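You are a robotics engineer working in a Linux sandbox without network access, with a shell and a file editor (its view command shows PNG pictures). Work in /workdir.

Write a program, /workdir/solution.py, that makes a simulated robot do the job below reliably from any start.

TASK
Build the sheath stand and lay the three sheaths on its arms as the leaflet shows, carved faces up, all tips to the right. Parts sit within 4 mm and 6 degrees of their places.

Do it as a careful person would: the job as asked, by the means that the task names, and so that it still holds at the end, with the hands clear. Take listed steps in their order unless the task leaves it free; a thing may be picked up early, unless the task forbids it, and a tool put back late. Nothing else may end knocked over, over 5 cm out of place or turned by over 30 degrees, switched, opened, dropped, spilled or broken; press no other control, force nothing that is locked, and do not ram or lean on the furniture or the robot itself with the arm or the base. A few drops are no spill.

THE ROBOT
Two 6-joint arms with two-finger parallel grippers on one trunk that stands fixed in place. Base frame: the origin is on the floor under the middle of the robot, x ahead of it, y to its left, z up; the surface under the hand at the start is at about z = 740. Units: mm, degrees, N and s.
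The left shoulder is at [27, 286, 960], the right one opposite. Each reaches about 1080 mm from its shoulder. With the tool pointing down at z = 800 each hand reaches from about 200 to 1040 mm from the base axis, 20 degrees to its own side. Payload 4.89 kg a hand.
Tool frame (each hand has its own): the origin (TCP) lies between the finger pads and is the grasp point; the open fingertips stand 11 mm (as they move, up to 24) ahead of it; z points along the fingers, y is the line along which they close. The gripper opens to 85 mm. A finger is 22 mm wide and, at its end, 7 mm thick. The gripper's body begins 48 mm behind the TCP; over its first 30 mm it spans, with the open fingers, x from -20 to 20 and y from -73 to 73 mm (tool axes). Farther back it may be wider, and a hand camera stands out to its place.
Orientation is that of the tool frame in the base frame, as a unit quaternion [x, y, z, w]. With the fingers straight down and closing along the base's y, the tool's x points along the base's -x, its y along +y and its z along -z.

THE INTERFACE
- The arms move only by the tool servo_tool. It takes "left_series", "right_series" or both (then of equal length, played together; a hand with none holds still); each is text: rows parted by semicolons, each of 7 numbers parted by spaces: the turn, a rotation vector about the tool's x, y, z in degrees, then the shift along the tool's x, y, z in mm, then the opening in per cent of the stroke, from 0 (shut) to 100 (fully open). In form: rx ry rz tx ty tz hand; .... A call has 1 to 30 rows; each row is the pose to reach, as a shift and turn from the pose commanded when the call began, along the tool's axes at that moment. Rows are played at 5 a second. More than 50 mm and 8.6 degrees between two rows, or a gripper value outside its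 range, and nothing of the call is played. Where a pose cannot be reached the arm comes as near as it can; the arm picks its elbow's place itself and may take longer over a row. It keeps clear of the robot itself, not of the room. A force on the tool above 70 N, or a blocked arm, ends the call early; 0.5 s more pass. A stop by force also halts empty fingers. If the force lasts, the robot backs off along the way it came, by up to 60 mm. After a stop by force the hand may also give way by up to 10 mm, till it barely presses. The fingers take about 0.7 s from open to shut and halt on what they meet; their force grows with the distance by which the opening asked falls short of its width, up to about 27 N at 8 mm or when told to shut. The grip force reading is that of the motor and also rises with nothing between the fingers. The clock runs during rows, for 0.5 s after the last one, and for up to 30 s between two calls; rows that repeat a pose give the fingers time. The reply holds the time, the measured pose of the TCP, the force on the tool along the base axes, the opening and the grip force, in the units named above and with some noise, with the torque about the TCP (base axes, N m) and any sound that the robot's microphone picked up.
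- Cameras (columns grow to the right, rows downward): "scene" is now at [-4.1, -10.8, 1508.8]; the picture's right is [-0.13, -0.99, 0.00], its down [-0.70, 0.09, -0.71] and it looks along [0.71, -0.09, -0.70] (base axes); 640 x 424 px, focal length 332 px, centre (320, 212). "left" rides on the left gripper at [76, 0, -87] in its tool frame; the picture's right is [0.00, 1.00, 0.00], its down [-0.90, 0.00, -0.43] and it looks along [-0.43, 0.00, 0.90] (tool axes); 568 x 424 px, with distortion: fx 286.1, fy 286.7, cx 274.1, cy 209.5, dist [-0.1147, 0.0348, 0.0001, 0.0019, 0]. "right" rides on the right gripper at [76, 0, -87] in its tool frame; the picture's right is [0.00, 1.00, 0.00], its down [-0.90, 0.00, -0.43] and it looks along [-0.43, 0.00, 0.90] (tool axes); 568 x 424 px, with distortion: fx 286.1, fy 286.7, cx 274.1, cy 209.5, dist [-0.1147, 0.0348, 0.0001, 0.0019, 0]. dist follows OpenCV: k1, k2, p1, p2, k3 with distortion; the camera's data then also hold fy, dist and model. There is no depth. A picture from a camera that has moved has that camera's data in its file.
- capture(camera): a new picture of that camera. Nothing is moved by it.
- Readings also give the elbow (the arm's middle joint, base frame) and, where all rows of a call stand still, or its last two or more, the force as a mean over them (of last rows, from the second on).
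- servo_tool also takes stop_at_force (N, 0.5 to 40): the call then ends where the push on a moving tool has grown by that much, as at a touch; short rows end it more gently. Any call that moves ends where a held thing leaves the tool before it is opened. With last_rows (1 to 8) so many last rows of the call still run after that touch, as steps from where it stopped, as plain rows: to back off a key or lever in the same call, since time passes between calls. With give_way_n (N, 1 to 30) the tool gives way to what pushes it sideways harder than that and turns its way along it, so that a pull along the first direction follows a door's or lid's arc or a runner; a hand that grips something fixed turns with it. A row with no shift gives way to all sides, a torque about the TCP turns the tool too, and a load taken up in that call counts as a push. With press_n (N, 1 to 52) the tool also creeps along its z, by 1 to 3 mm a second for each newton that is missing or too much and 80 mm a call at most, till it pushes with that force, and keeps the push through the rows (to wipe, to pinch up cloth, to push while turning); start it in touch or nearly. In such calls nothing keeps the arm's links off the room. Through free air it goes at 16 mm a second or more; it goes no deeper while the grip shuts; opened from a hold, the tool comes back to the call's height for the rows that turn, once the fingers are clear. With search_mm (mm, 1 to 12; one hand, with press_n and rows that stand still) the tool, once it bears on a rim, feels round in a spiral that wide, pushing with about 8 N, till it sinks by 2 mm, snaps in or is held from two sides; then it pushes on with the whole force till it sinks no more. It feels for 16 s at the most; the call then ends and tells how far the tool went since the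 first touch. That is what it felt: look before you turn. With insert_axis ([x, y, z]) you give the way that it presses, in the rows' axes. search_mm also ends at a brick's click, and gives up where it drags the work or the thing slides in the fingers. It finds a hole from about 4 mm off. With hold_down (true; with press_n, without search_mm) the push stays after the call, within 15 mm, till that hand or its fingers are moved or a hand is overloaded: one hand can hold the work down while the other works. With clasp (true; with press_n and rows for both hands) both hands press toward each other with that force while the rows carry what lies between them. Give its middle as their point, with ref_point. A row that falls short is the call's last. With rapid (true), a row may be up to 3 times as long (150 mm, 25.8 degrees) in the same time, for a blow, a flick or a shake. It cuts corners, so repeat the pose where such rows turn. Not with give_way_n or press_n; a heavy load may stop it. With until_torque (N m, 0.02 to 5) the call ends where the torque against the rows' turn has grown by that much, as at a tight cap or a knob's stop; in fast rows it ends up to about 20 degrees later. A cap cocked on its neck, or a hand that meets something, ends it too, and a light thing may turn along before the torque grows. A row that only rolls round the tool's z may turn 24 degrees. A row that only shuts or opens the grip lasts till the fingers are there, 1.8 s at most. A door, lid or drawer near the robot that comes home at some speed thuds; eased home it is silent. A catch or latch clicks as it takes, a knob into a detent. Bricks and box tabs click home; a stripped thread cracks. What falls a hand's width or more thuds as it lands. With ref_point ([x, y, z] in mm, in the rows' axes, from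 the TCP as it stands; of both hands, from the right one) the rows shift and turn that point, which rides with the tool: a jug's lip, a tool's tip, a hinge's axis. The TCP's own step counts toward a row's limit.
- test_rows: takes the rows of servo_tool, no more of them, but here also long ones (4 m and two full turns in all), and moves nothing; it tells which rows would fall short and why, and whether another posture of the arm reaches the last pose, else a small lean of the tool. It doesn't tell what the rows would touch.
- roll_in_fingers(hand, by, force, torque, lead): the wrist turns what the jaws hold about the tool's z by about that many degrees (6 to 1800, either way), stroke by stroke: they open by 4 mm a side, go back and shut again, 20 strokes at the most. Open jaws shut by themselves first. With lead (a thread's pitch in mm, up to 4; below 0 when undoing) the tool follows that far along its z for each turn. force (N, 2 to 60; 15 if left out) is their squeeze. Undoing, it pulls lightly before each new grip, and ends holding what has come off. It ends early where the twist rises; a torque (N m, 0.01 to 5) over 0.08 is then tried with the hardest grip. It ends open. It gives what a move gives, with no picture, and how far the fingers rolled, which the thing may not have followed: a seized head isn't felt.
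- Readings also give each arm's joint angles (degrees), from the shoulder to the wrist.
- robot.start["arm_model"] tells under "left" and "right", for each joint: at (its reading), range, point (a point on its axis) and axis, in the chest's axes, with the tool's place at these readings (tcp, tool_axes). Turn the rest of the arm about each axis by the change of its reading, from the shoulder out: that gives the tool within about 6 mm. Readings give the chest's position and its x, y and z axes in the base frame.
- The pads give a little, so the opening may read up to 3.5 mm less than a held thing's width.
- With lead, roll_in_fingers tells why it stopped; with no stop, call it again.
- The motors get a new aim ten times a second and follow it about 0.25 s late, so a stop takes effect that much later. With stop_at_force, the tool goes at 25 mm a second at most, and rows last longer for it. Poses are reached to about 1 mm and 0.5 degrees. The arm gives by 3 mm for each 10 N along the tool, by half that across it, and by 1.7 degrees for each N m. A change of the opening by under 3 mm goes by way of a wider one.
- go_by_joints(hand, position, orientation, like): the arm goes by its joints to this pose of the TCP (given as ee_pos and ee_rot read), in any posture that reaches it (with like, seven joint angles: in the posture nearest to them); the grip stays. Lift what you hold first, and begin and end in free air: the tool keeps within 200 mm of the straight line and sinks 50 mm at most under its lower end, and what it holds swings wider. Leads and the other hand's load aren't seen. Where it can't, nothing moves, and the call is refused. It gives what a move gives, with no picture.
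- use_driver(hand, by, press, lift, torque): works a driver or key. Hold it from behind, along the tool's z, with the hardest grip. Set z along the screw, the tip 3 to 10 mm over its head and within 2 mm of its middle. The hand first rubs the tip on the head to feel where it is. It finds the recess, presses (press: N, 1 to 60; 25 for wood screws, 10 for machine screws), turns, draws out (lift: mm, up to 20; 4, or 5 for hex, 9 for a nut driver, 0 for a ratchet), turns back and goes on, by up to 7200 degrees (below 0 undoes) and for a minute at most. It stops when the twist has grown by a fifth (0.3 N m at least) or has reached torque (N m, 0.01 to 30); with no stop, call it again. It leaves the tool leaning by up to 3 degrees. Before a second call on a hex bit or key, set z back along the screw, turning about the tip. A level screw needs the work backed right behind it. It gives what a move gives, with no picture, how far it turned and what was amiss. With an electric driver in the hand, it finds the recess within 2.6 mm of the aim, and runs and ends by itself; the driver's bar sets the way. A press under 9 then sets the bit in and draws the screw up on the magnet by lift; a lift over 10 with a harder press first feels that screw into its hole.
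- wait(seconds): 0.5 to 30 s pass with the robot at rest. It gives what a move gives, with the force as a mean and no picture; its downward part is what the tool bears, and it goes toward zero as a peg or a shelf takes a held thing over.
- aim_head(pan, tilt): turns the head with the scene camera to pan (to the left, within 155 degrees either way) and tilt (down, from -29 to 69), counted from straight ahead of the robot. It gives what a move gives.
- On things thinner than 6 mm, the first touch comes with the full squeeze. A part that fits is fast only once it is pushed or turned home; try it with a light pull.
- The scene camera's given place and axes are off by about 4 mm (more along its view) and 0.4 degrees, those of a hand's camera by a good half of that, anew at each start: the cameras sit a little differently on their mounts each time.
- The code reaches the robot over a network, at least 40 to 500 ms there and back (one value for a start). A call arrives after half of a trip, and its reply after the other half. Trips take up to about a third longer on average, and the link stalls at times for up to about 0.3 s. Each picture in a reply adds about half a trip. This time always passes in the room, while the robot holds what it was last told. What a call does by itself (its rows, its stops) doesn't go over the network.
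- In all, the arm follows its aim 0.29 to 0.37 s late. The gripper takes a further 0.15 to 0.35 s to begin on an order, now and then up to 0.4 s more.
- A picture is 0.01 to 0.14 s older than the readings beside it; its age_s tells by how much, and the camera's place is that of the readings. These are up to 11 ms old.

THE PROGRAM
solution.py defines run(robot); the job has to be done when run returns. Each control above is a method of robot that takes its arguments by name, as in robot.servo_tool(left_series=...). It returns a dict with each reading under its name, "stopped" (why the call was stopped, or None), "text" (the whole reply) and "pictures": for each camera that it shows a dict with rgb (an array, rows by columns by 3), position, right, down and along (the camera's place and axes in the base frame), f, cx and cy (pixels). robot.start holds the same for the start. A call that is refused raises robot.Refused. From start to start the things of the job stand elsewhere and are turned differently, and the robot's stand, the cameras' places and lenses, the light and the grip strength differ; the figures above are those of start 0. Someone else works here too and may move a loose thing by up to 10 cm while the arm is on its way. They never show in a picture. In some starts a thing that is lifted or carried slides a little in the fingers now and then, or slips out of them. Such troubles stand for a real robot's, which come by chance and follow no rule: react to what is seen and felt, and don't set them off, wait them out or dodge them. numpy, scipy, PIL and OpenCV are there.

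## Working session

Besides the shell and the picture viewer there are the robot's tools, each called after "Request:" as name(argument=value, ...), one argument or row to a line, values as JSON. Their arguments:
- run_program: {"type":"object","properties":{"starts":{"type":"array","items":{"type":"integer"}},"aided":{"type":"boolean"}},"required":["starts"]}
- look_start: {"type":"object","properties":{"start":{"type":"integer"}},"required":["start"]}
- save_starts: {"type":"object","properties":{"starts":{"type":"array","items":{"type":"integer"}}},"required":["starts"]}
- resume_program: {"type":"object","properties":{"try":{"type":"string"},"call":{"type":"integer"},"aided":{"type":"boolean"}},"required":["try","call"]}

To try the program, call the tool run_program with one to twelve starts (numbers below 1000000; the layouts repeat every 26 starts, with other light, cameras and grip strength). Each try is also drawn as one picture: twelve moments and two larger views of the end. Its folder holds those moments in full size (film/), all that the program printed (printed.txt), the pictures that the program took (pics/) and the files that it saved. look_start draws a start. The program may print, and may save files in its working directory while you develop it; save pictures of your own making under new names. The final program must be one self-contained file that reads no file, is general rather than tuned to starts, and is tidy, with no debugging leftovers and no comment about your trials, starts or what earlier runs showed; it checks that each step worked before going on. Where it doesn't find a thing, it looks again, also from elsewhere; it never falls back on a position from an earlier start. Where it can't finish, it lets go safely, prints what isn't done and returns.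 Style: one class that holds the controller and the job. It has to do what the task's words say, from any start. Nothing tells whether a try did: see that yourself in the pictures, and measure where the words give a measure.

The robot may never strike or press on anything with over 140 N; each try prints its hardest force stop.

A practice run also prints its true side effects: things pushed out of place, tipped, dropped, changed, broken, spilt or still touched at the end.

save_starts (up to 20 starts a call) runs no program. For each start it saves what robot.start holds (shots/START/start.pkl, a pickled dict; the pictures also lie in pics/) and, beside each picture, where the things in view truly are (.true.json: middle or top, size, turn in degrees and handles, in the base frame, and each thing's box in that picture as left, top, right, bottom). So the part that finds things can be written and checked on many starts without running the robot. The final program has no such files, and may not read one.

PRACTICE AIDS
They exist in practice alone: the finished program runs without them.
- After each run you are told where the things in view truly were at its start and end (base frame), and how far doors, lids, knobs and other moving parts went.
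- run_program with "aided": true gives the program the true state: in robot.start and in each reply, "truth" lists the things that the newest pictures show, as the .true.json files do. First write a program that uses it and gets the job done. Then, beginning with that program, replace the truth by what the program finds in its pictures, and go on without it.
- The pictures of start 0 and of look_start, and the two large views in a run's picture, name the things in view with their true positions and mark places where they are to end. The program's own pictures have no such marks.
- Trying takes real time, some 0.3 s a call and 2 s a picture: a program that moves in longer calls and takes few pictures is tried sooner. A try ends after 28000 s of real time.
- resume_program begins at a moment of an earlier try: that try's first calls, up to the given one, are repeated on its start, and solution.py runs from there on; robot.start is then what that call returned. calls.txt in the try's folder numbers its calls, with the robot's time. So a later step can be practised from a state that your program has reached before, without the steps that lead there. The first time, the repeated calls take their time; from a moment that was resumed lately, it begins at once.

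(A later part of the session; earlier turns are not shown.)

View /workdir/v/a.png

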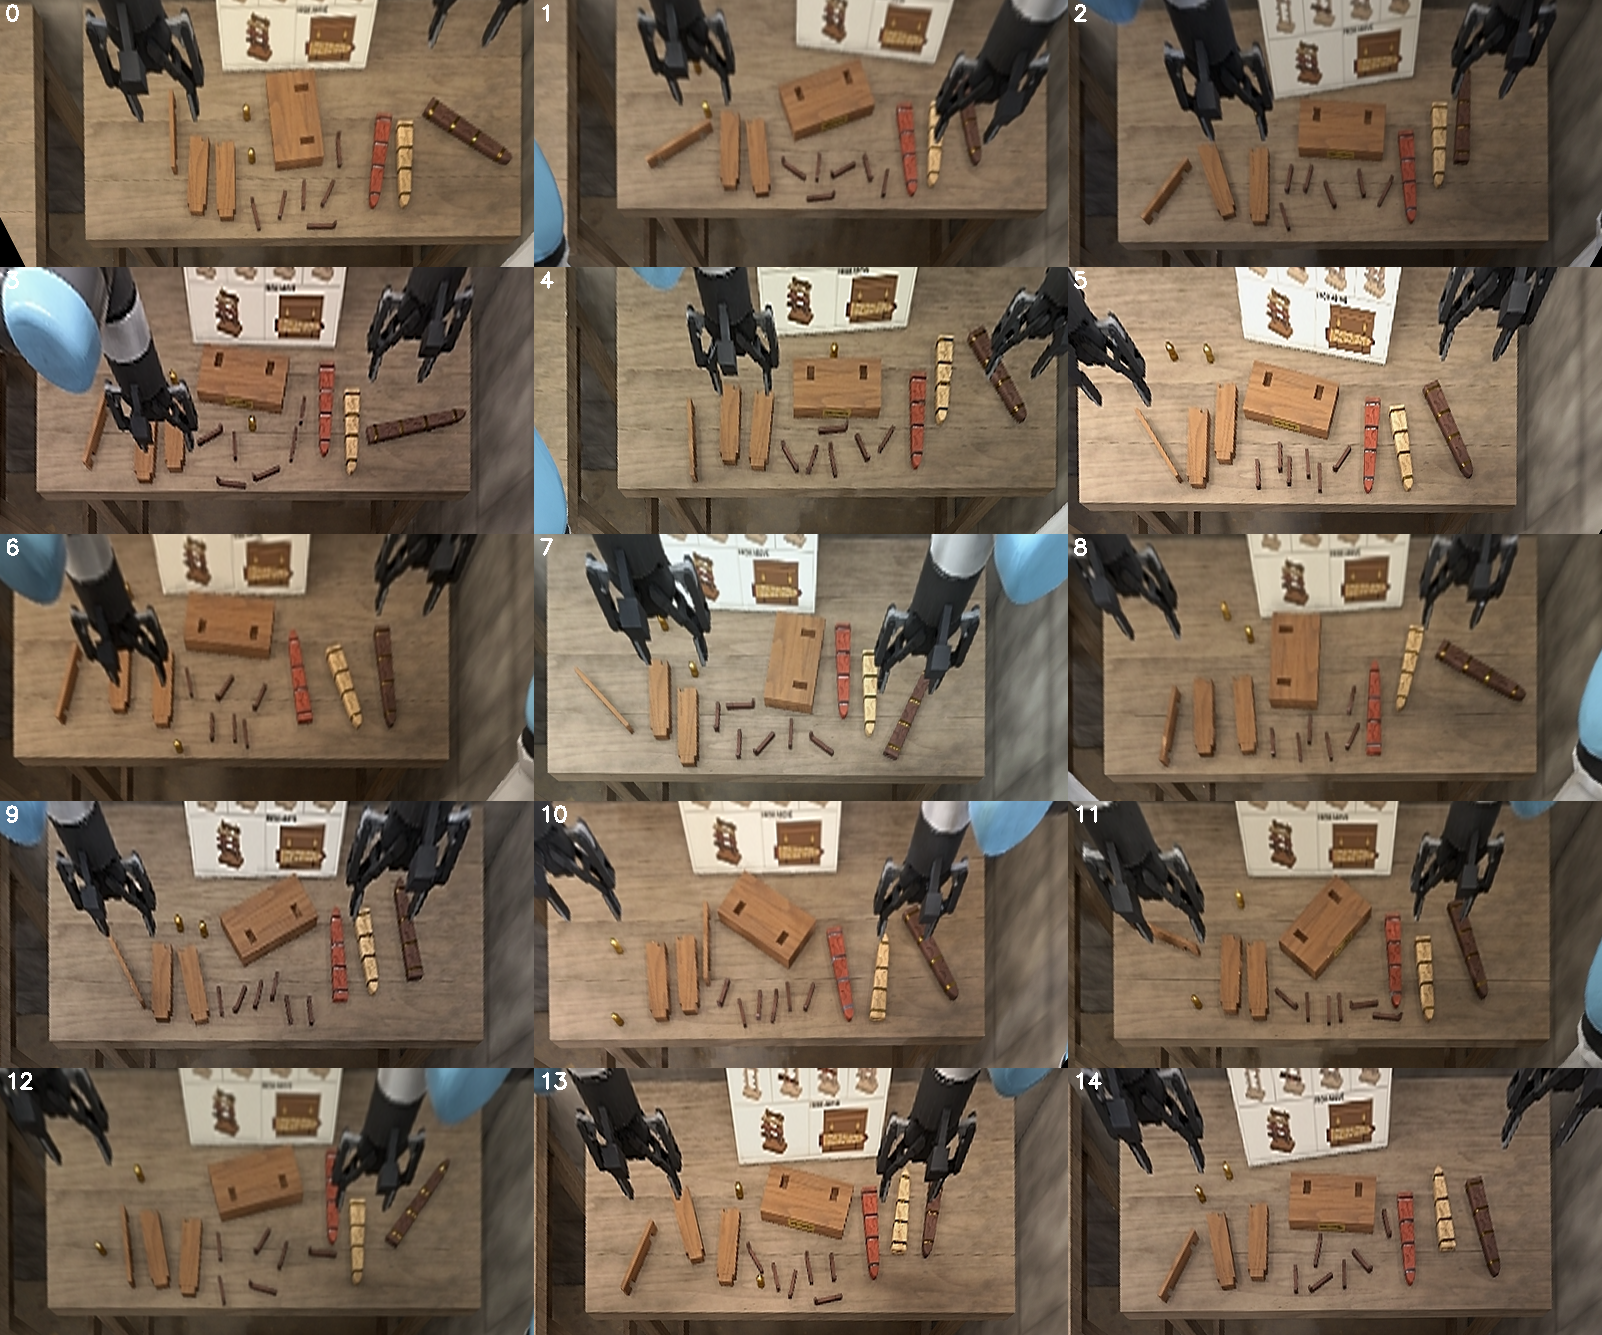

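```bash
cd /workdir; mkdir -p dev; cat > dev/lib0.py <<'E'
import numpy as np, cv2, pickle
from scipy.spatial.transform import Rotation as Rot

def unit(v):
    v=np.asarray(v,float); return v/np.linalg.norm(v)
def pose(R,p):
    T=np.eye(4); T[:3,:3]=R; T[:3,3]=p; return T
def inv(T):
    return pose(T[:3,:3].T,-T[:3,:3].T@T[:3,3])
def rv(v): return Rot.from_rotvec(np.asarray(v,float),degrees=True).as_matrix()
DOWN=np.diag([-1.,1,-1])
def down(yaw=0,pitch=0):
    return rv([0,0,yaw])@rv([0,-pitch,0])@DOWN
class Bot:
    def __init__(s,robot):
        s.r=robot; s.last=robot.start
        s.cmd={h:s.meas(h) for h in('left','right')}
        s.open={h:min(100,s.last[h+'_grip_width']/.85) for h in s.cmd}
        s.log=[]
    def meas(s,h):
        return pose(Rot.from_quat(s.last[h+'_ee_rot']).as_matrix(),s.last[h+'_ee_pos'])
    def rows(s,h,poses,op):
        out=[]
        for T in poses:
            D=inv(s.cmd[h])@T
            out.append(' '.join(f'{x:.3f}' for x in [*Rot.from_matrix(D[:3,:3]).as_rotvec(degrees=True),*D[:3,3],op]))
        return ';'.join(out)
    def line(s,A,B,mm=40,deg=8):
        w=Rot.from_matrix(A[:3,:3].T@B[:3,:3]).as_rotvec(degrees=True)
        d=B[:3,3]-A[:3,3]
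        n=max(1,int(np.ceil(max(np.linalg.norm(d)/mm,np.linalg.norm(w)/deg))))
        return [pose(A[:3,:3]@rv(w*i/n),A[:3,3]+d*i/n) for i in range(1,n+1)]
    def move(s,h,T,op=None,mm=40,deg=8,hold=1,**kw):
        if op is not None: s.open[h]=op
        P=s.line(s.cmd[h],T,mm,deg)+[T]*hold
        while P:
            c,P=P[:30],P[30:]
            s.last=s.r.servo_tool(**{h+'_series':s.rows(h,c,s.open[h])},**kw)
            s.cmd[h]=c[-1]
            if s.last['stopped']:
                print('STOP',s.last['stopped']); s.cmd[h]=s.meas(h); return False
        e=inv(T)@s.meas(h)
        err=np.linalg.norm(e[:3,3]); 
        if err>3: print('short',h,T[:3,3].round(),err,s.last['text'][-600:])
        return True
    def cap(s,cam,name):
        r=s.r.capture(camera=cam)
        s.log.append((name,r['pictures'][cam],r.get('truth'),{k:v for k,v in r.items() if k not in('pictures','truth')}))
        pickle.dump(s.log,open('log.pkl','wb'))
        return r
    def look(s,h,target,dist,R,name):
        al=R@unit([-.431,0,.9024])
        cam=np.asarray(target,float)-al*dist
        s.move(h,pose(R,cam-R@[76,0,-87]))
        return s.cap(h,name)
E
cat > dev/e1.py <<'E'
def run(robot):
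    b=Bot(robot)
    print([x for x in dir(robot) if not x.startswith('_')])
    print(robot.start['truth'])
    b.move('left',pose(down(),[550,350,1050]))
    print(b.last['text'], list(b.last), list(b.last['pictures']))
    b.move('right',pose(down(),[650,-100,1050]))
    R=down(0,50)
    b.look('right',[1150,-30,900],330,R,'leaf')
    print(b.last['text'])
    for y,z in [(-140,930),(-30,930),(80,930),(80,850),(-30,850),(-140,850)]:
        b.look('right',[1140,y,z+10],210,down(0,45),'leaf')
    b.move('right',pose(down(),[700,-100,1000]))
    b.look('right',[896,-27,760],230,down(0,0),'base')
    b.look('right',[720,-156,750],170,down(0,0),'arm')
    b.look('right',[720,-156,750],170,down(60,0),'arm')
    b.look('right',[760,-226,750],220,down(0,0),'red')
    b.move('right',pose(down(),[600,-350,1050]))
    b.move('left',pose(down(),[650,300,1000]))
    b.look('left',[660,225,750],170,down(0,0),'up')
    b.look('left',[820,225,750],170,down(0,0),'up')
    b.look('left',[740,219,750],200,down(-80,10),'up')
    b.look('left',[740,219,750],200,down(80,10),'up')
    b.look('left',[720,494,750],200,down(53,10),'rail')
    b.look('left',[940,220,755],170,down(0,20),'fin')
E
cat dev/lib0.py dev/e1.py > solution.py
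```

```text
(no output)
```

Request:
run_program(
  starts=[2],
  aided=true,
)

```text
start 2: the program ran to its end; ended at 63 s after 39 calls; force stops 0; side effects: none; picture: runs/004_start2/film.png
truly, at the start (base frame, mm): stand base middle [896.0, -27.0, 754.0], turned -93.0 degrees; stand upright middle [739.0, 219.0, 750.0], turned 97.0 degrees; brass finial middle [1004.0, 246.0, 755.0], turned 167.0 degrees; stand arm middle [646.0, 144.0, 751.0], turned -73.0 degrees; stand arm middle [760.0, 131.0, 751.0], turned -100.0 degrees; stand arm middle [759.0, 74.0, 751.0], turned -105.0 degrees; stand upright middle [755.0, 344.0, 750.0], turned 100.0 degrees; brass finial middle [940.0, 220.0, 755.0], turned 13.0 degrees; stand arm middle [712.0, 9.0, 751.0], turned -69.0 degrees; stand arm middle [745.0, -85.0, 751.0], turned -79.0 degrees; stand arm middle [720.0, -156.0, 751.0], turned 63.0 degrees; stand rail middle [720.0, 494.0, 753.0], turned -37.0 degrees; dark finished sheath middle [951.0, -389.0, 750.0], turned -3.0 degrees; red finished sheath middle [761.0, -226.0, 750.0], turned -176.0 degrees; pale finished sheath middle [855.0, -316.0, 750.0], turned 180.0 degrees
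truly, at the end (base frame, mm): stand base middle [896.0, -27.0, 754.0], turned -93.0 degrees; stand upright middle [739.0, 219.0, 750.0], turned 97.0 degrees; brass finial middle [1004.0, 246.0, 755.0], turned 167.0 degrees; stand arm middle [646.0, 144.0, 751.0], turned -73.0 degrees; stand arm middle [760.0, 131.0, 751.0], turned -100.0 degrees; stand arm middle [759.0, 74.0, 751.0], turned -105.0 degrees; stand upright middle [755.0, 344.0, 750.0], turned 100.0 degrees; brass finial middle [940.0, 220.0, 755.0], turned 13.0 degrees; stand arm middle [712.0, 9.0, 751.0], turned -69.0 degrees; stand arm middle [745.0, -85.0, 751.0], turned -79.0 degrees; stand arm middle [720.0, -156.0, 751.0], turned 63.0 degrees; dark finished sheath middle [951.0, -389.0, 750.0], turned -3.0 degrees; red finished sheath middle [761.0, -226.0, 750.0], turned -176.0 degrees; pale finished sheath middle [855.0, -316.0, 750.0], turned 180.0 degrees; stand leaflet middle [1133.0, -19.0, 873.0], turned -81.0 degrees
0.0, -7.7]
left_elbow: [54.0, 411.8, 1387.1]
right_ee_pos: [720.7, -323.6, 815.1]
right_ee_rot: [0.0, 1.0, 0.001, 0.005]
right_contact_force: [0.0, -0.7, 1.0]
right_wrist_torque: [-0.03, 0.0, -0.02]
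right_grip_width: 85.2
right_gripper_force: 0.1
right_joint angles: [-3.3, 35.8, 0.0, 93.5, 129.9, 89.8, -3.4]
right_elbow: [308.1, -426.7, 1306.7]
right joints allow a turn about the tool's z of: [170.0, -170.0]
chest position: [0.1, -0.0, 960.0]
chest axes: [[1.0, -0.0001, 0.0], [0.0001, 1.0, 0.0], [0.0, 0.0, 1.0]]
head pan, tilt: [5.9, 43.4]
short right [ 721. -154.  816.] 168.3802788711788 : 0.0
left_joint angles: [-7.7, -0.6, 0.0, 104.4, 103.8, 90.0, -7.7]
left_elbow: [54.0, 411.8, 1387.1]
right_ee_pos: [719.7, -322.0, 815.1]
right_ee_rot: [-0.501, 0.866, 0.0, 0.003]
right_contact_force: [0.0, 0.3, 1.1]
right_wrist_torque: [-0.04, 0.02, -0.03]
right_grip_width: 85.2
right_gripper_force: 0.1
right_joint angles: [-3.2, 35.8, 0.0, 93.5, 129.6, 89.8, -63.3]
right_elbow: [305.9, -427.1, 1305.3]
right joints allow a turn about the tool's z of: [230.0, -110.0]
chest position: [0.1, -0.0, 960.0]
chest axes: [[1.0, 0.0, 0.0], [0.0, 1.0, 0.0], [0.0, 0.0, 1.0]]
head pan, tilt: [5.9, 43.4]
short right [ 741. -226.  862.] 168.04509339389853 rce: 0.0
left_joint angles: [-7.7, -0.6, 0.0, 104.4, 103.8, 90.0, -7.7]
left_elbow: [54.0, 411.8, 1387.1]
right_ee_pos: [738.5, -394.0, 858.7]
right_ee_rot: [-0.001, 1.0, 0.0, 0.003]
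right_contact_force: [0.6, -0.5, 0.5]
right_wrist_torque: [0.01, 0.02, -0.01]
right_grip_width: 85.2
right_gripper_force: 0.1
right_joint angles: [-9.2, 33.6, 0.0, 89.5, 123.5, 89.9, -9.3]
right_elbow: [291.5, -450.7, 1311.2]
right joints allow a turn about the tool's z of: [180.0, -160.0]
chest position: [0.1, -0.0, 960.0]
chest axes: [[1.0, 0.0, 0.0], [0.0, 1.0, 0.0], [0.0, 0.0, 1.0]]
head pan, tilt: [5.9, 43.4]
short right [ 600. -350. 1050.] 168.4449168125889 nt angles: [-7.7, -0.6, 0.0, 104.4, 103.8, 90.0, -7.7]
left_elbow: [54.0, 411.8, 1387.1]
right_ee_pos: [597.2, -518.4, 1047.3]
right_ee_rot: [-0.001, 1.0, 0.0, 0.004]
right_contact_force: [-0.2, 0.1, 0.4]
right_wrist_torque: [0.01, -0.01, -0.02]
right_grip_width: 85.2
right_gripper_force: 0.0
right_joint angles: [-24.7, 6.3, 0.0, 97.6, 104.3, 89.8, -24.8]
right_elbow: [101.7, -432.9, 1383.1]
right joints allow a turn about the tool's z of: [200.0, -150.0]
chest position: [0.1, -0.0, 960.0]
chest axes: [[1.0, -0.0001, -0.0001], [0.0001, 1.0, 0.0], [0.0001, 0.0, 1.0]]
head pan, tilt: [5.9, 43.4]
```

```bash
cd /workdir/runs/004_start2; ls . pics; cat calls.txt | cut -c1-200 | head -50; grep -n -E "short|STOP|^\[" printed.txt | cut -c1-400; sed -n 1,60p printed.txt | cut -c1-300
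```

```text
.:
calls.txt
film
film.png
log.pkl
pics
printed.txt
solution.py

pics:
000_left.json
000_left.png
000_right.json
000_right.png
000_scene.json
000_scene.png
005_right.json
005_right.png
007_right.json
007_right.png
009_right.json
009_right.png
012_right.json
012_right.png
014_right.json
014_right.png
016_right.json
016_right.png
019_right.json
019_right.png
023_right.json
023_right.png
025_right.json
025_right.png
028_right.json
028_right.png
030_right.json
030_right.png
035_left.json
035_left.png
038_left.json
038_left.png
040_left.json
040_left.png
043_left.json
043_left.png
045_left.json
045_left.png
048_left.json
048_left.png
1 2.1 s servo_tool
2 4.3 s servo_tool
3 7.1 s servo_tool
4 7.5 s capture
5 9.6 s servo_tool
6 10.1 s capture
7 11.7 s servo_tool
8 12.0 s capture
9 13.3 s servo_tool
10 13.7 s capture
11 15.6 s servo_tool
12 15.9 s capture
13 17.9 s servo_tool
14 18.3 s capture
15 20.2 s servo_tool
16 20.6 s capture
17 24.0 s servo_tool
18 26.4 s servo_tool
19 26.7 s capture
20 29.3 s servo_tool
21 29.7 s capture
22 32.6 s servo_tool
23 33.0 s capture
24 36.0 s servo_tool
25 36.3 s capture
26 39.1 s servo_tool
27 41.1 s servo_tool
28 43.4 s servo_tool
29 43.7 s capture
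30 46.0 s servo_tool
31 46.3 s capture
32 50.0 s servo_tool
33 50.3 s capture
34 55.7 s servo_tool
35 56.0 s capture
36 59.0 s servo_tool
37 59.4 s capture
38 62.6 s servo_tool
39 63.0 s capture
1:['Refused', 'start']
2:[{'name': 'stand base', 'centre': [896.0, -27.0, 754.0], 'size': [250.0, 140.0, 28.0], 'yaw': -93.0, 'tilt': 0, 'foot_top_z': [740.0, 768.0]}, {'name': 'stand upright', 'centre': [739.0, 219.0, 750.0], 'size': [20.0, 54.0, 226.0], 'yaw': 97.0, 'tilt': 90, 'foot_top_z': [740.0, 760.0]}, {'name': 'brass finial', 'centre': [1004.0, 246.0, 755.0], 'size': [22.0, 22.0, 29.0], 'yaw': 167.0, 'tilt': 0,
45:short right [1057.  -30. 1002.] 62.544301720538904 rot: [0.001, 0.924, 0.001, 0.383]
52:right hand out of reach, approached as far as the arm can: row 2 (row 2: joint 3 at its end (1 is at the shoulder); short by 25.0 mm and 0.0 degrees)
57:short right [1057.   80. 1002.] 168.74743579778777 _rot: [0.001, 0.924, 0.001, 0.383]
64:right hand out of reach, approached as far as the arm can: row 1 (row 1: joint 3 at its end (1 is at the shoulder); short by 33.0 mm and 0.0 degrees)
69:short right [1057.   80.  922.] 168.51455848959887 : 0.1
84:short right [1057.  -30.  922.] 168.2141025981092 0.0
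99:short right [1057. -140.  922.] 168.1153912536826 oint angles: [-7.6, -0.6, 0.0, 104.3, 103.8, 90.0, -7.7]
113:short right [ 700. -100. 1000.] 169.42856901951333 _force: 0.0
128:short right [873. -27. 881.] 168.72577432589645 0.0
143:short right [ 723. -156.  816.] 167.61738368717633 .0
158:short right [ 721. -154.  816.] 168.3802788711788 : 0.0
173:short right [ 741. -226.  862.] 168.04509339389853 rce: 0.0
188:short right [ 600. -350. 1050.] 168.4449168125889 nt angles: [-7.7, -0.6, 0.0, 104.4, 103.8, 90.0, -7.7]
['Refused', 'start']
[{'name': 'stand base', 'centre': [896.0, -27.0, 754.0], 'size': [250.0, 140.0, 28.0], 'yaw': -93.0, 'tilt': 0, 'foot_top_z': [740.0, 768.0]}, {'name': 'stand upright', 'centre': [739.0, 219.0, 750.0], 'size': [20.0, 54.0, 226.0], 'yaw': 97.0, 'tilt': 90, 'foot_top_z': [740.0, 760.0]}, {'name': 'bra
t: 2.1
left_ee_pos: [549.9, 351.0, 1049.3]
left_ee_rot: [0.0, 1.0, -0.001, 0.0]
left_contact_force: [0.3, 0.5, 0.3]
left_wrist_torque: [0.0, 0.0, 0.01]
left_grip_width: 85.2
left_gripper_force: 0.1
left_joint angles: [-7.7, -0.6, 0.0, 104.4, 103.8, 89.9, -7.7]
left_elbow: [58.7, 412.8, 1386.2]
right_ee_pos: [662.3, -282.5, 1019.5]
right_ee_rot: [0.0, 1.0, 0.0, 0.0]
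right_contact_force: [-0.3, 0.5, 0.3]
right_wrist_torque: [0.0, -0.01, 0.04]
right_grip_width: 85.2
right_gripper_force: 0.0
right_joint angles: [0.3, 17.1, 0.0, 88.3, 105.5, 90.0, 0.3]
right_elbow: [182.9, -414.4, 1369.0]
left joints allow a turn about the tool's z of: [160.0, -180.0]
chest position: [0.1, -0.0, 960.0]
chest axes: [[1.0, 0.0001, 0.0], [-0.0001, 1.0, 0.0001], [0.0, -0.0001, 1.0]]
head pan, tilt: [5.9, 43.4] ['stopped', 'text', 't', 'left_ee_pos', 'left_ee_rot', 'left_contact_force', 'left_wrist_torque', 'left_grip_width', 'left_gripper_force', 'left_joint angles', 'left_elbow', 'right_ee_pos', 'right_ee_rot', 'right_contact_force', 'right_wrist_torque', 'right_grip_width', '
t: 7.1
left_ee_pos: [549.8, 351.0, 1049.4]
left_ee_rot: [0.0, 1.0, 0.0, 0.0]
left_contact_force: [-1.2, 0.2, 0.0]
left_wrist_torque: [-0.02, -0.02, 0.01]
left_grip_width: 85.2
left_gripper_force: 0.1
left_joint angles: [-7.7, -0.6, 0.0, 104.4, 103.8, 90.0, -7.7]
left_elbow: [56.7, 411.7, 1385.5]
right_ee_pos: [945.8, -30.2, 984.7]
right_ee_rot: [0.003, 0.907, 0.0, 0.42]
right_contact_force: [0.7, 0.2, -0.2]
right_wrist_torque: [0.03, 0.02, 0.02]
right_grip_width: 85.2
right_gripper_force: 0.0
right_joint angles: [19.5, 56.4, 0.0, 52.8, 157.2, 104.8, 13.2]
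right_elbow: [391.0, -293.6, 1196.7]
right joints allow a turn about the tool's z of: [160.0, -180.0]
chest position: [0.1, -0.0, 960.0]
chest axes: [[1.0, 0.0001, 0.0001], [-0.0001, 1.0, 0.0], [-0.0001, 0.0, 1.0]]
head pan, tilt: [5.9, 43.4]
short right [1057.  -30. 1002.] 62.544301720538904 rot: [0.001, 0.924, 0.001, 0.383]
right_contact_force: [0.2, -1.7, 0.6]
right_wrist_torque: [-0.01, -0.01, 0.03]
right_grip_width: 85.2
right_gripper_force: 0.0
right_joint angles: [13.0, 79.5, 0.0, 1.1, 124.9, 99.0, 9.3]
right_elbow: [464.8, -317.1, 1039.6]
right hand out of reach, approached as far as the arm can: row 2 (row 2: joint 3 at its end (1 is at the shoulder); short by 25.0 mm and 0.0 degrees)
right joints allow a turn about the tool's z of: [160.0, -180.0]
chest position: [0.1, -0.0, 960.0]
chest axes: [[1.0, 0.0, 0.0], [0.0, 1.0, 0.0], [0.0, 0.0, 1.0]]
head pan, tilt: [5.9, 43.4]
short right [1057.   80. 1002.] 168.74743579778777 _rot: [0.001, 0.924, 0.001, 0.383]
right_contact_force: [-0.3, -0.1, 0.2]
right_wrist_torque: [0.01, -0.03, 0.0]
right_grip_width: 85.2
```

View /workdir/runs/004_start2/film.png

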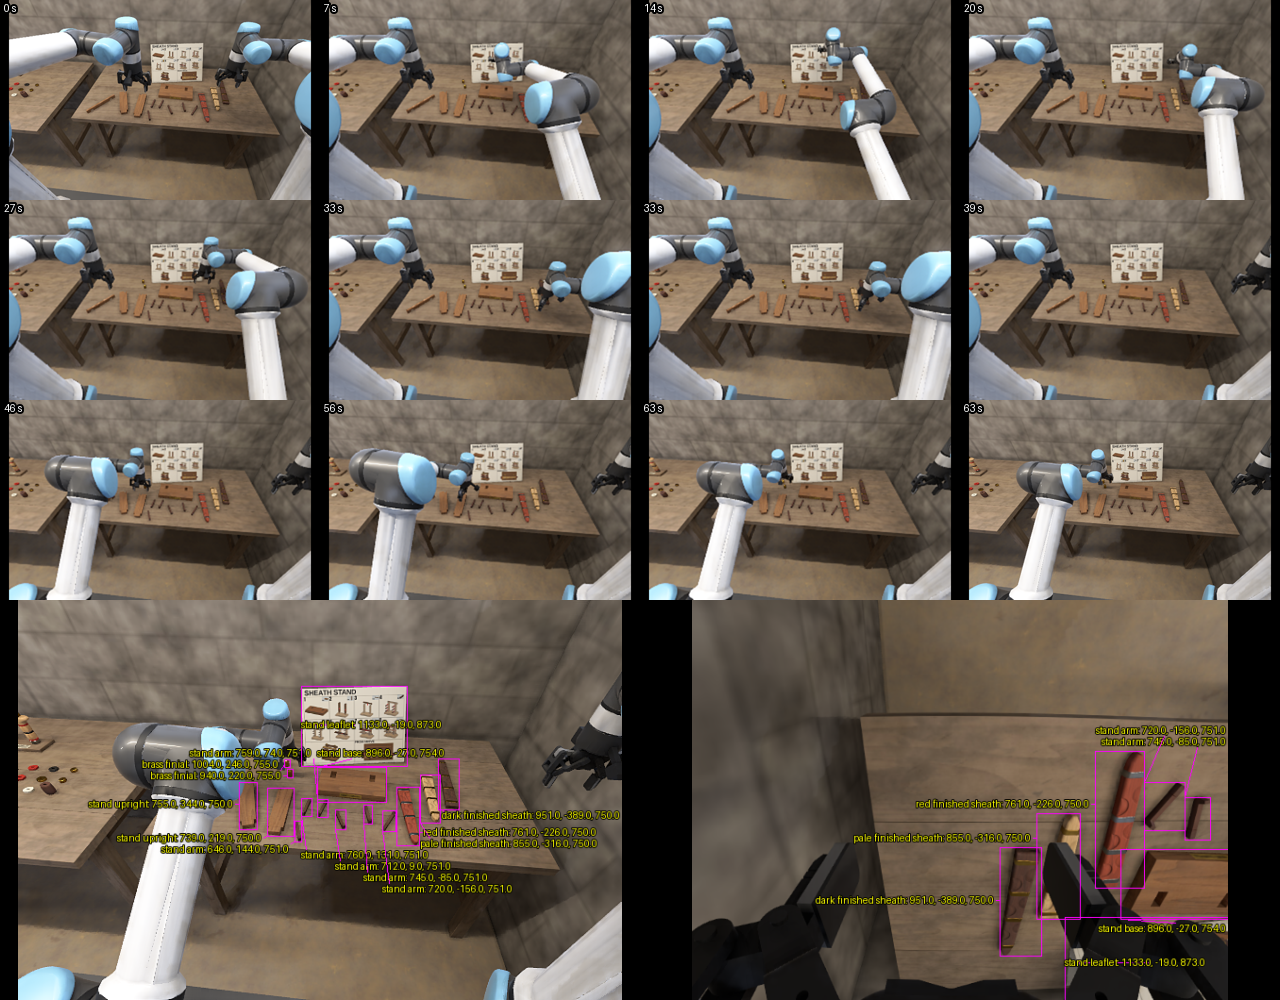

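```bash
cd /workdir; python3 -c "
import cv2,numpy as np,pickle
L=pickle.load(open('runs/004_start2/log.pkl','rb'))
ims=[cv2.resize(l[1]['rgb'][::-1,::-1,::-1],None,fx=1.5,fy=1.5,interpolation=cv2.INTER_CUBIC) for l in L]
cv2.imwrite('v/a.png',np.vstack([np.hstack(ims[i:i+2]) for i in (0,2)]))
ims=[cv2.resize(l[1]['rgb'][:,:,::-1],None,fx=1.5,fy=1.5,interpolation=cv2.INTER_CUBIC) for l in L]
cv2.imwrite('v/b.png',np.vstack([np.hstack(ims[i:i+2]) for i in (11,13,15)]))
print([t for t in L[0][2] if 'leaf' in t['name']])
"
```

```text
[{'name': 'stand leaflet', 'centre': [1133.0, -19.0, 873.0], 'size': [420.0, 193.0, 265.0], 'yaw': -81.0, 'tilt': 0, 'foot_top_z': [740.0, 1005.0]}]
```

View /workdir/v/a.png

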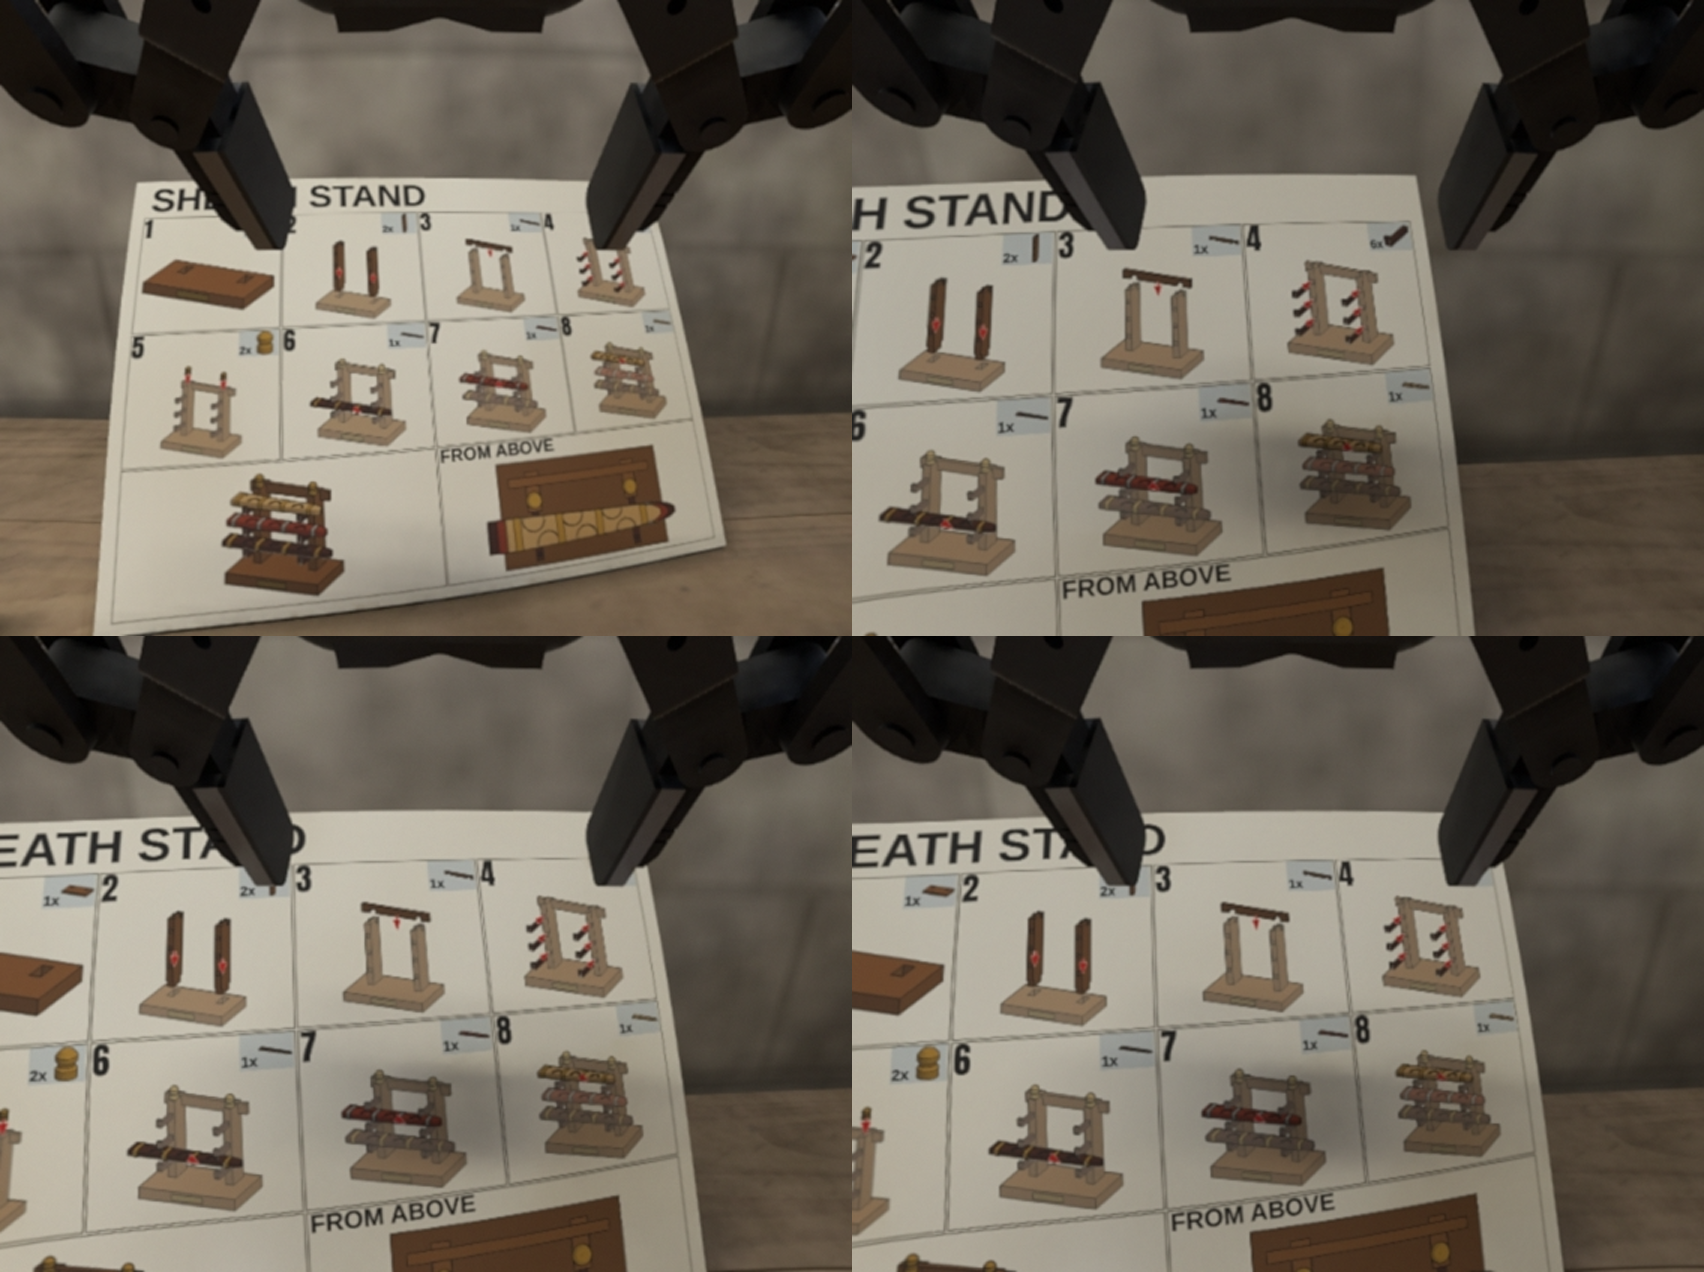

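View /workdir/v/b.png

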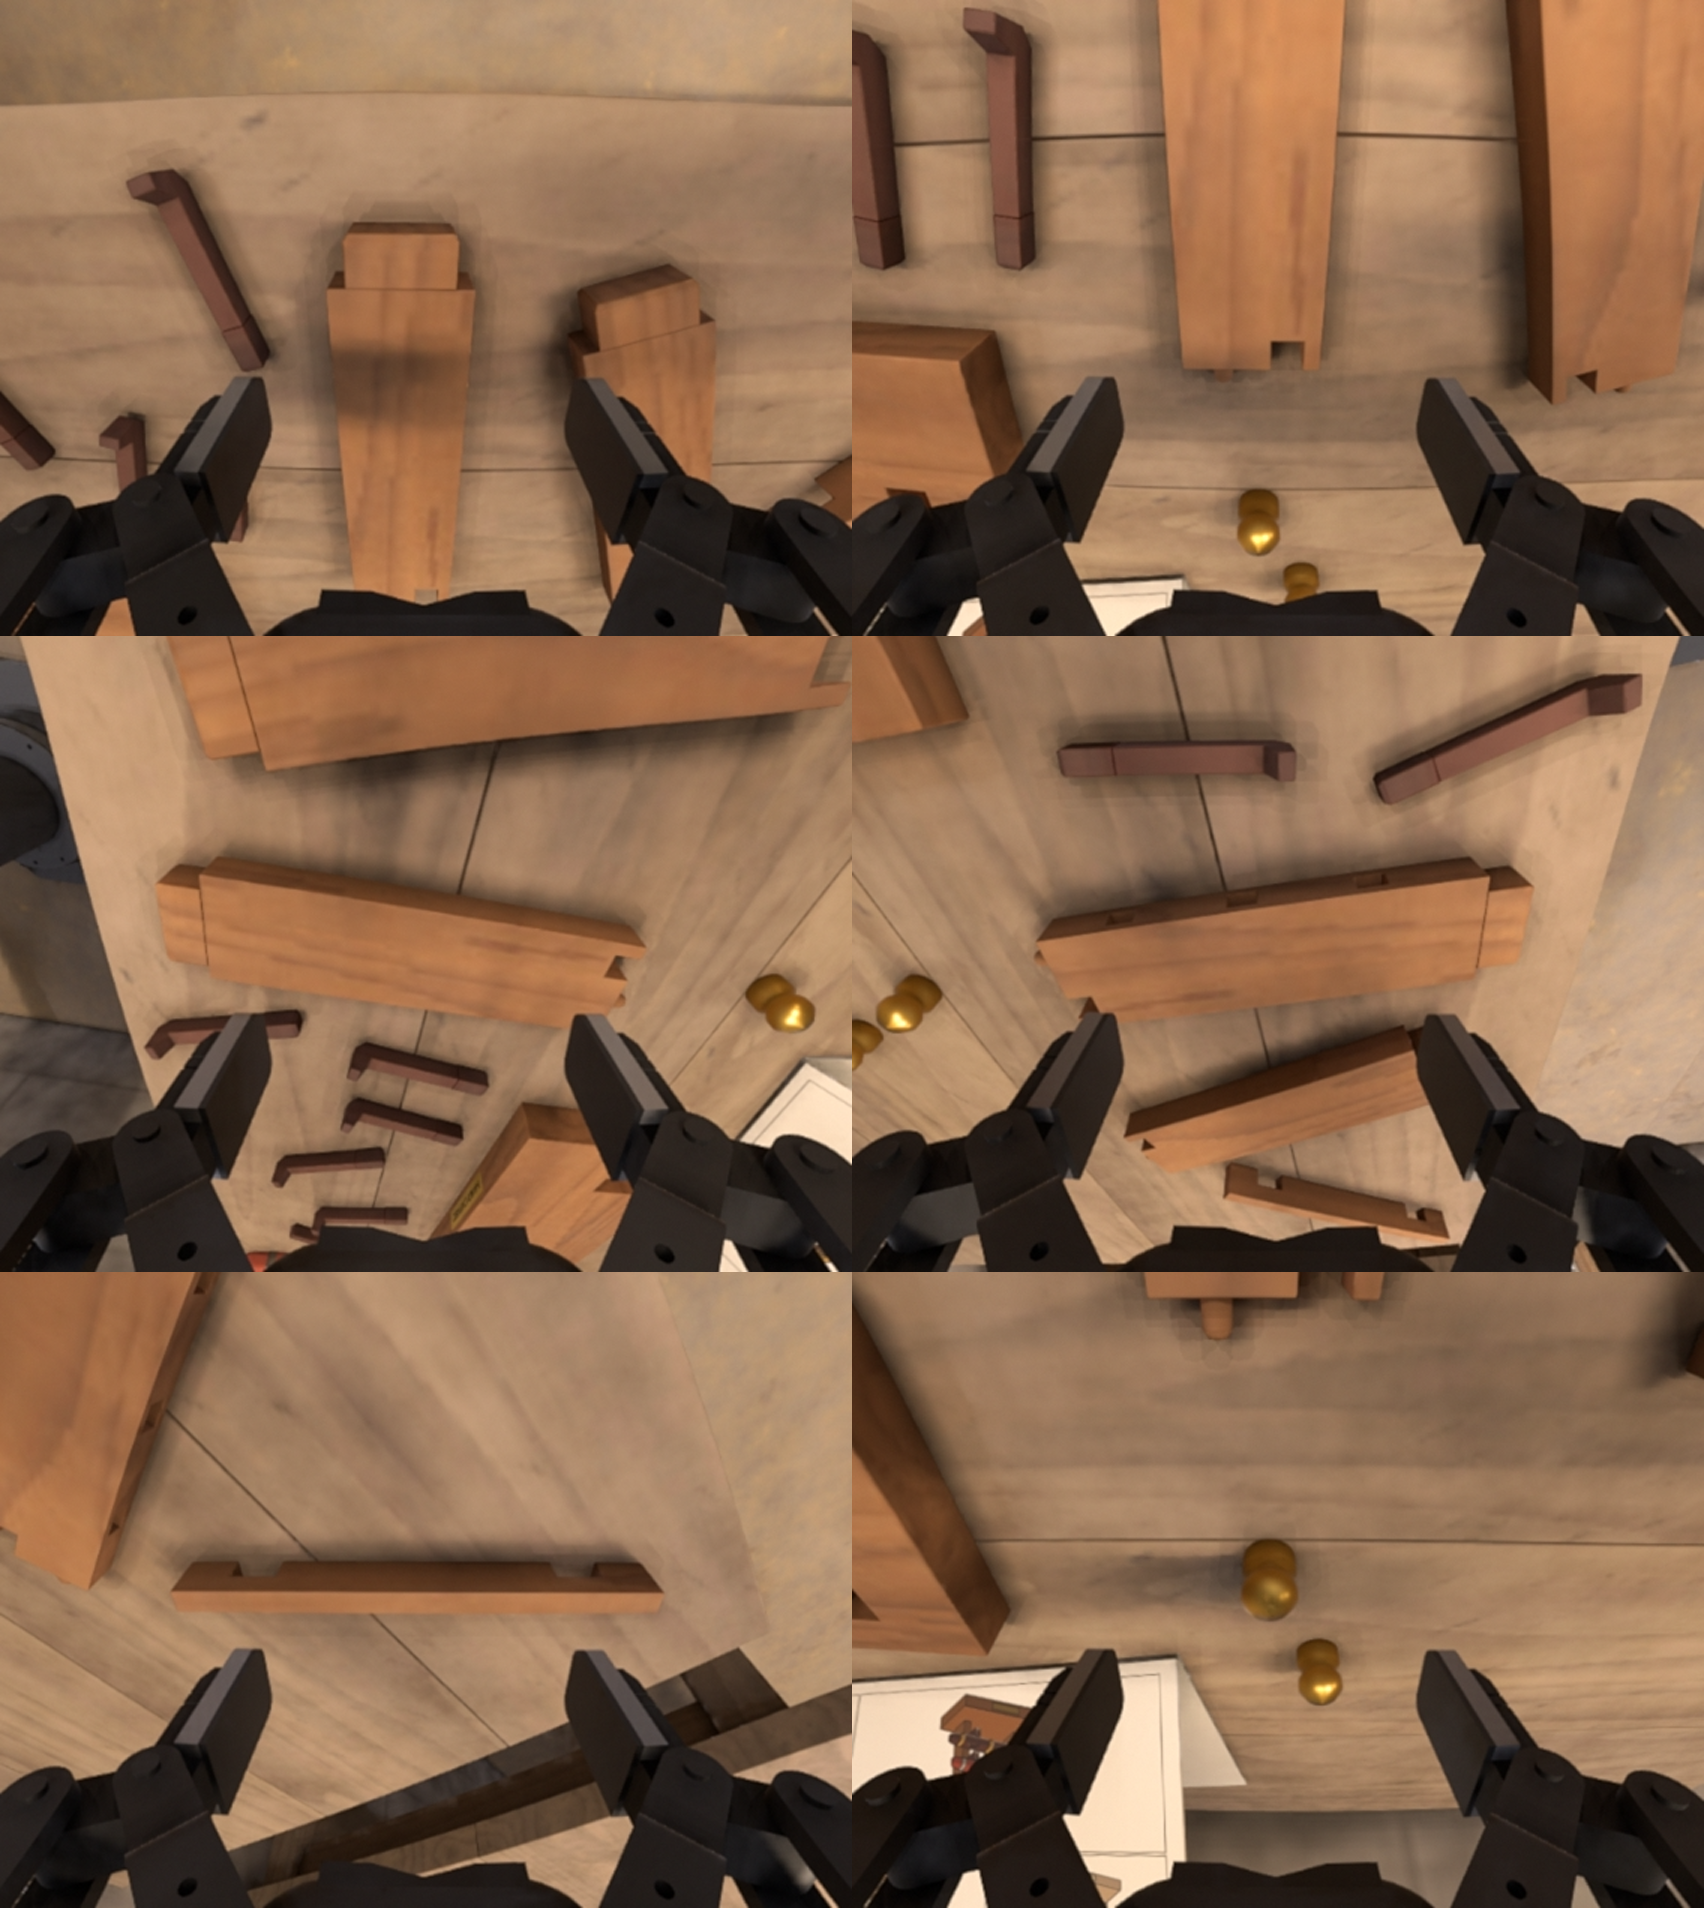

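```bash
cd /workdir; python3 - <<'E'
s=open('dev/lib0.py').read()
s=s.replace("if err>3: print('short',h,T[:3,3].round(),err,s.last['text'][-600:])","if err>3:\n            print('short',h,T[:3,3].round(),round(err,1),[l for l in s.last['text'].split('\\n') if 'reach' in l]); s.cmd[h]=s.meas(h)")
open('dev/lib0.py','w').write(s)
E
cat > dev/e1.py <<'E'
def run(robot):
    b=Bot(robot)
    b.move('left',pose(down(),[550,400,1050]))
    b.move('right',pose(down(),[700,-100,1000]))
    b.look('right',[900,-27,768],260,down(0,-15),'base')
    b.look('right',[915,-90,768],170,down(0,-15),'mortise')
    b.look('right',[915,-90,768],170,down(0,15),'mortise')
    b.look('right',[915,-90,768],170,down(70,0),'mortise')
    b.look('right',[826,-27,755],200,down(0,25),'plate')
    b.move('right',pose(down(),[720,-156,900]))
    b.look('right',[720,-156,750],160,down(0,-20),'arm')
    b.look('right',[720,-156,750],160,down(63,20),'arm')
    b.look('right',[720,-156,750],160,down(63,-20),'arm')
    b.look('right',[761,-226,750],220,down(90,-20),'red')
    b.look('right',[761,-226,750],200,down(90,25),'red')
    b.look('right',[855,-316,750],220,down(90,-20),'pale')
    b.look('right',[951,-389,750],240,down(90,-20),'dark')
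    b.look('right',[951,-389,750],240,down(90,25),'dark')
    b.move('right',pose(down(),[600,-350,1050]))
    b.move('left',pose(down(),[650,300,1000]))
    b.look('left',[645,210,750],160,down(0,25),'tenon')
    b.look('left',[645,210,750],160,down(0,-20),'tenon')
    b.look('left',[840,231,750],160,down(0,-20),'top')
    b.look('left',[840,231,750],160,down(0,-45),'top')
    b.move('left',pose(down(),[740,230,900]))
    b.look('left',[739,190,750],180,down(97,30),'holes')
    b.move('left',pose(down(),[740,230,900]))
    b.look('left',[720,494,750],200,down(53,30),'rail')
    b.move('left',pose(down(),[740,330,900]))
    b.look('left',[940,220,755],170,down(-40,35),'fin')
E
cat dev/lib0.py dev/e1.py > solution.py
```

```text
(no output)
```

Request:
run_program(
  starts=[2],
  aided=true,
)

```text
start 2: the program ran to its end; ended at 80 s after 48 calls; force stops 0; side effects: none; picture: runs/005_start2/film.png
truly, at the start (base frame, mm): stand base middle [896.0, -27.0, 754.0], turned -93.0 degrees; stand upright middle [739.0, 219.0, 750.0], turned 97.0 degrees; brass finial middle [1004.0, 246.0, 755.0], turned 167.0 degrees; stand arm middle [646.0, 144.0, 751.0], turned -73.0 degrees; stand arm middle [760.0, 131.0, 751.0], turned -100.0 degrees; stand arm middle [759.0, 74.0, 751.0], turned -105.0 degrees; stand upright middle [755.0, 344.0, 750.0], turned 100.0 degrees; brass finial middle [940.0, 220.0, 755.0], turned 13.0 degrees; stand arm middle [712.0, 9.0, 751.0], turned -69.0 degrees; stand arm middle [745.0, -85.0, 751.0], turned -79.0 degrees; stand arm middle [720.0, -156.0, 751.0], turned 63.0 degrees; stand rail middle [720.0, 494.0, 753.0], turned -37.0 degrees; dark finished sheath middle [951.0, -389.0, 750.0],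 turned -3.0 degrees; red finished sheath middle [761.0, -226.0, 750.0], turned -176.0 degrees; pale finished sheath middle [855.0, -316.0, 750.0], turned 180.0 degrees
truly, at the end (base frame, mm): stand base middle [896.0, -27.0, 754.0], turned -93.0 degrees; stand upright middle [739.0, 219.0, 750.0], turned 97.0 degrees; brass finial middle [1004.0, 246.0, 755.0], turned 167.0 degrees; stand arm middle [646.0, 144.0, 751.0], turned -73.0 degrees; stand arm middle [760.0, 131.0, 751.0], turned -100.0 degrees; stand arm middle [759.0, 74.0, 751.0], turned -105.0 degrees; stand upright middle [755.0, 344.0, 750.0], turned 100.0 degrees; brass finial middle [891.0, 168.0, 755.0], turned -9.0 degrees; stand arm middle [712.0, 9.0, 751.0], turned -69.0 degrees; stand arm middle [745.0, -85.0, 751.0], turned -79.0 degrees; stand arm middle [720.0, -156.0, 751.0], turned 63.0 degrees; stand rail middle [720.0, 494.0, 753.0], turned -37.0 degrees; dark finished sheath middle [951.0, -389.0, 750.0], turned -3.0 degrees; red finished sheath middle [761.0, -226.0, 750.0], turned -176.0 degrees; pale finished sheath middle [855.0, -316.0, 750.0], turned 180.0 degrees; stand leaflet middle [1133.0, -19.0, 873.0], turned -81.0 degrees
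short right [903. -27. 920.] 83.4 ['right hand out of reach, approached as far as the arm can: row 4 (row 4: joint 3 at its end (1 is at the shoulder); short by 5.0 mm and 0.0 degrees)']
short right [935. -90. 831.] 156.6 ['right hand out of reach, approached as far as the arm can: row 1 (row 1: joint 3 at its end (1 is at the shoulder); short by 27.0 mm and 1.0 degrees)']
short left [886. 231. 786.] 23.6 ['left hand out of reach, approached as far as the arm can: row 1 (row 1: joint 3 at its end (1 is at the shoulder); short by 5.0 mm and 5.0 degrees)']
```

```bash
cd /workdir; python3 -c "
import cv2,numpy as np,pickle,glob
L=pickle.load(open(sorted(glob.glob('runs/*/log.pkl'))[-1],'rb'))
ims=[l[1]['rgb'][:,:,::-1][:330] for l in L]+[L[0][1]['rgb'][:330]*0]
cv2.imwrite('v/a.png',np.vstack([np.hstack(ims[i:i+3]) for i in range(0,21,3)]))
"
```

```text
(no output)
```

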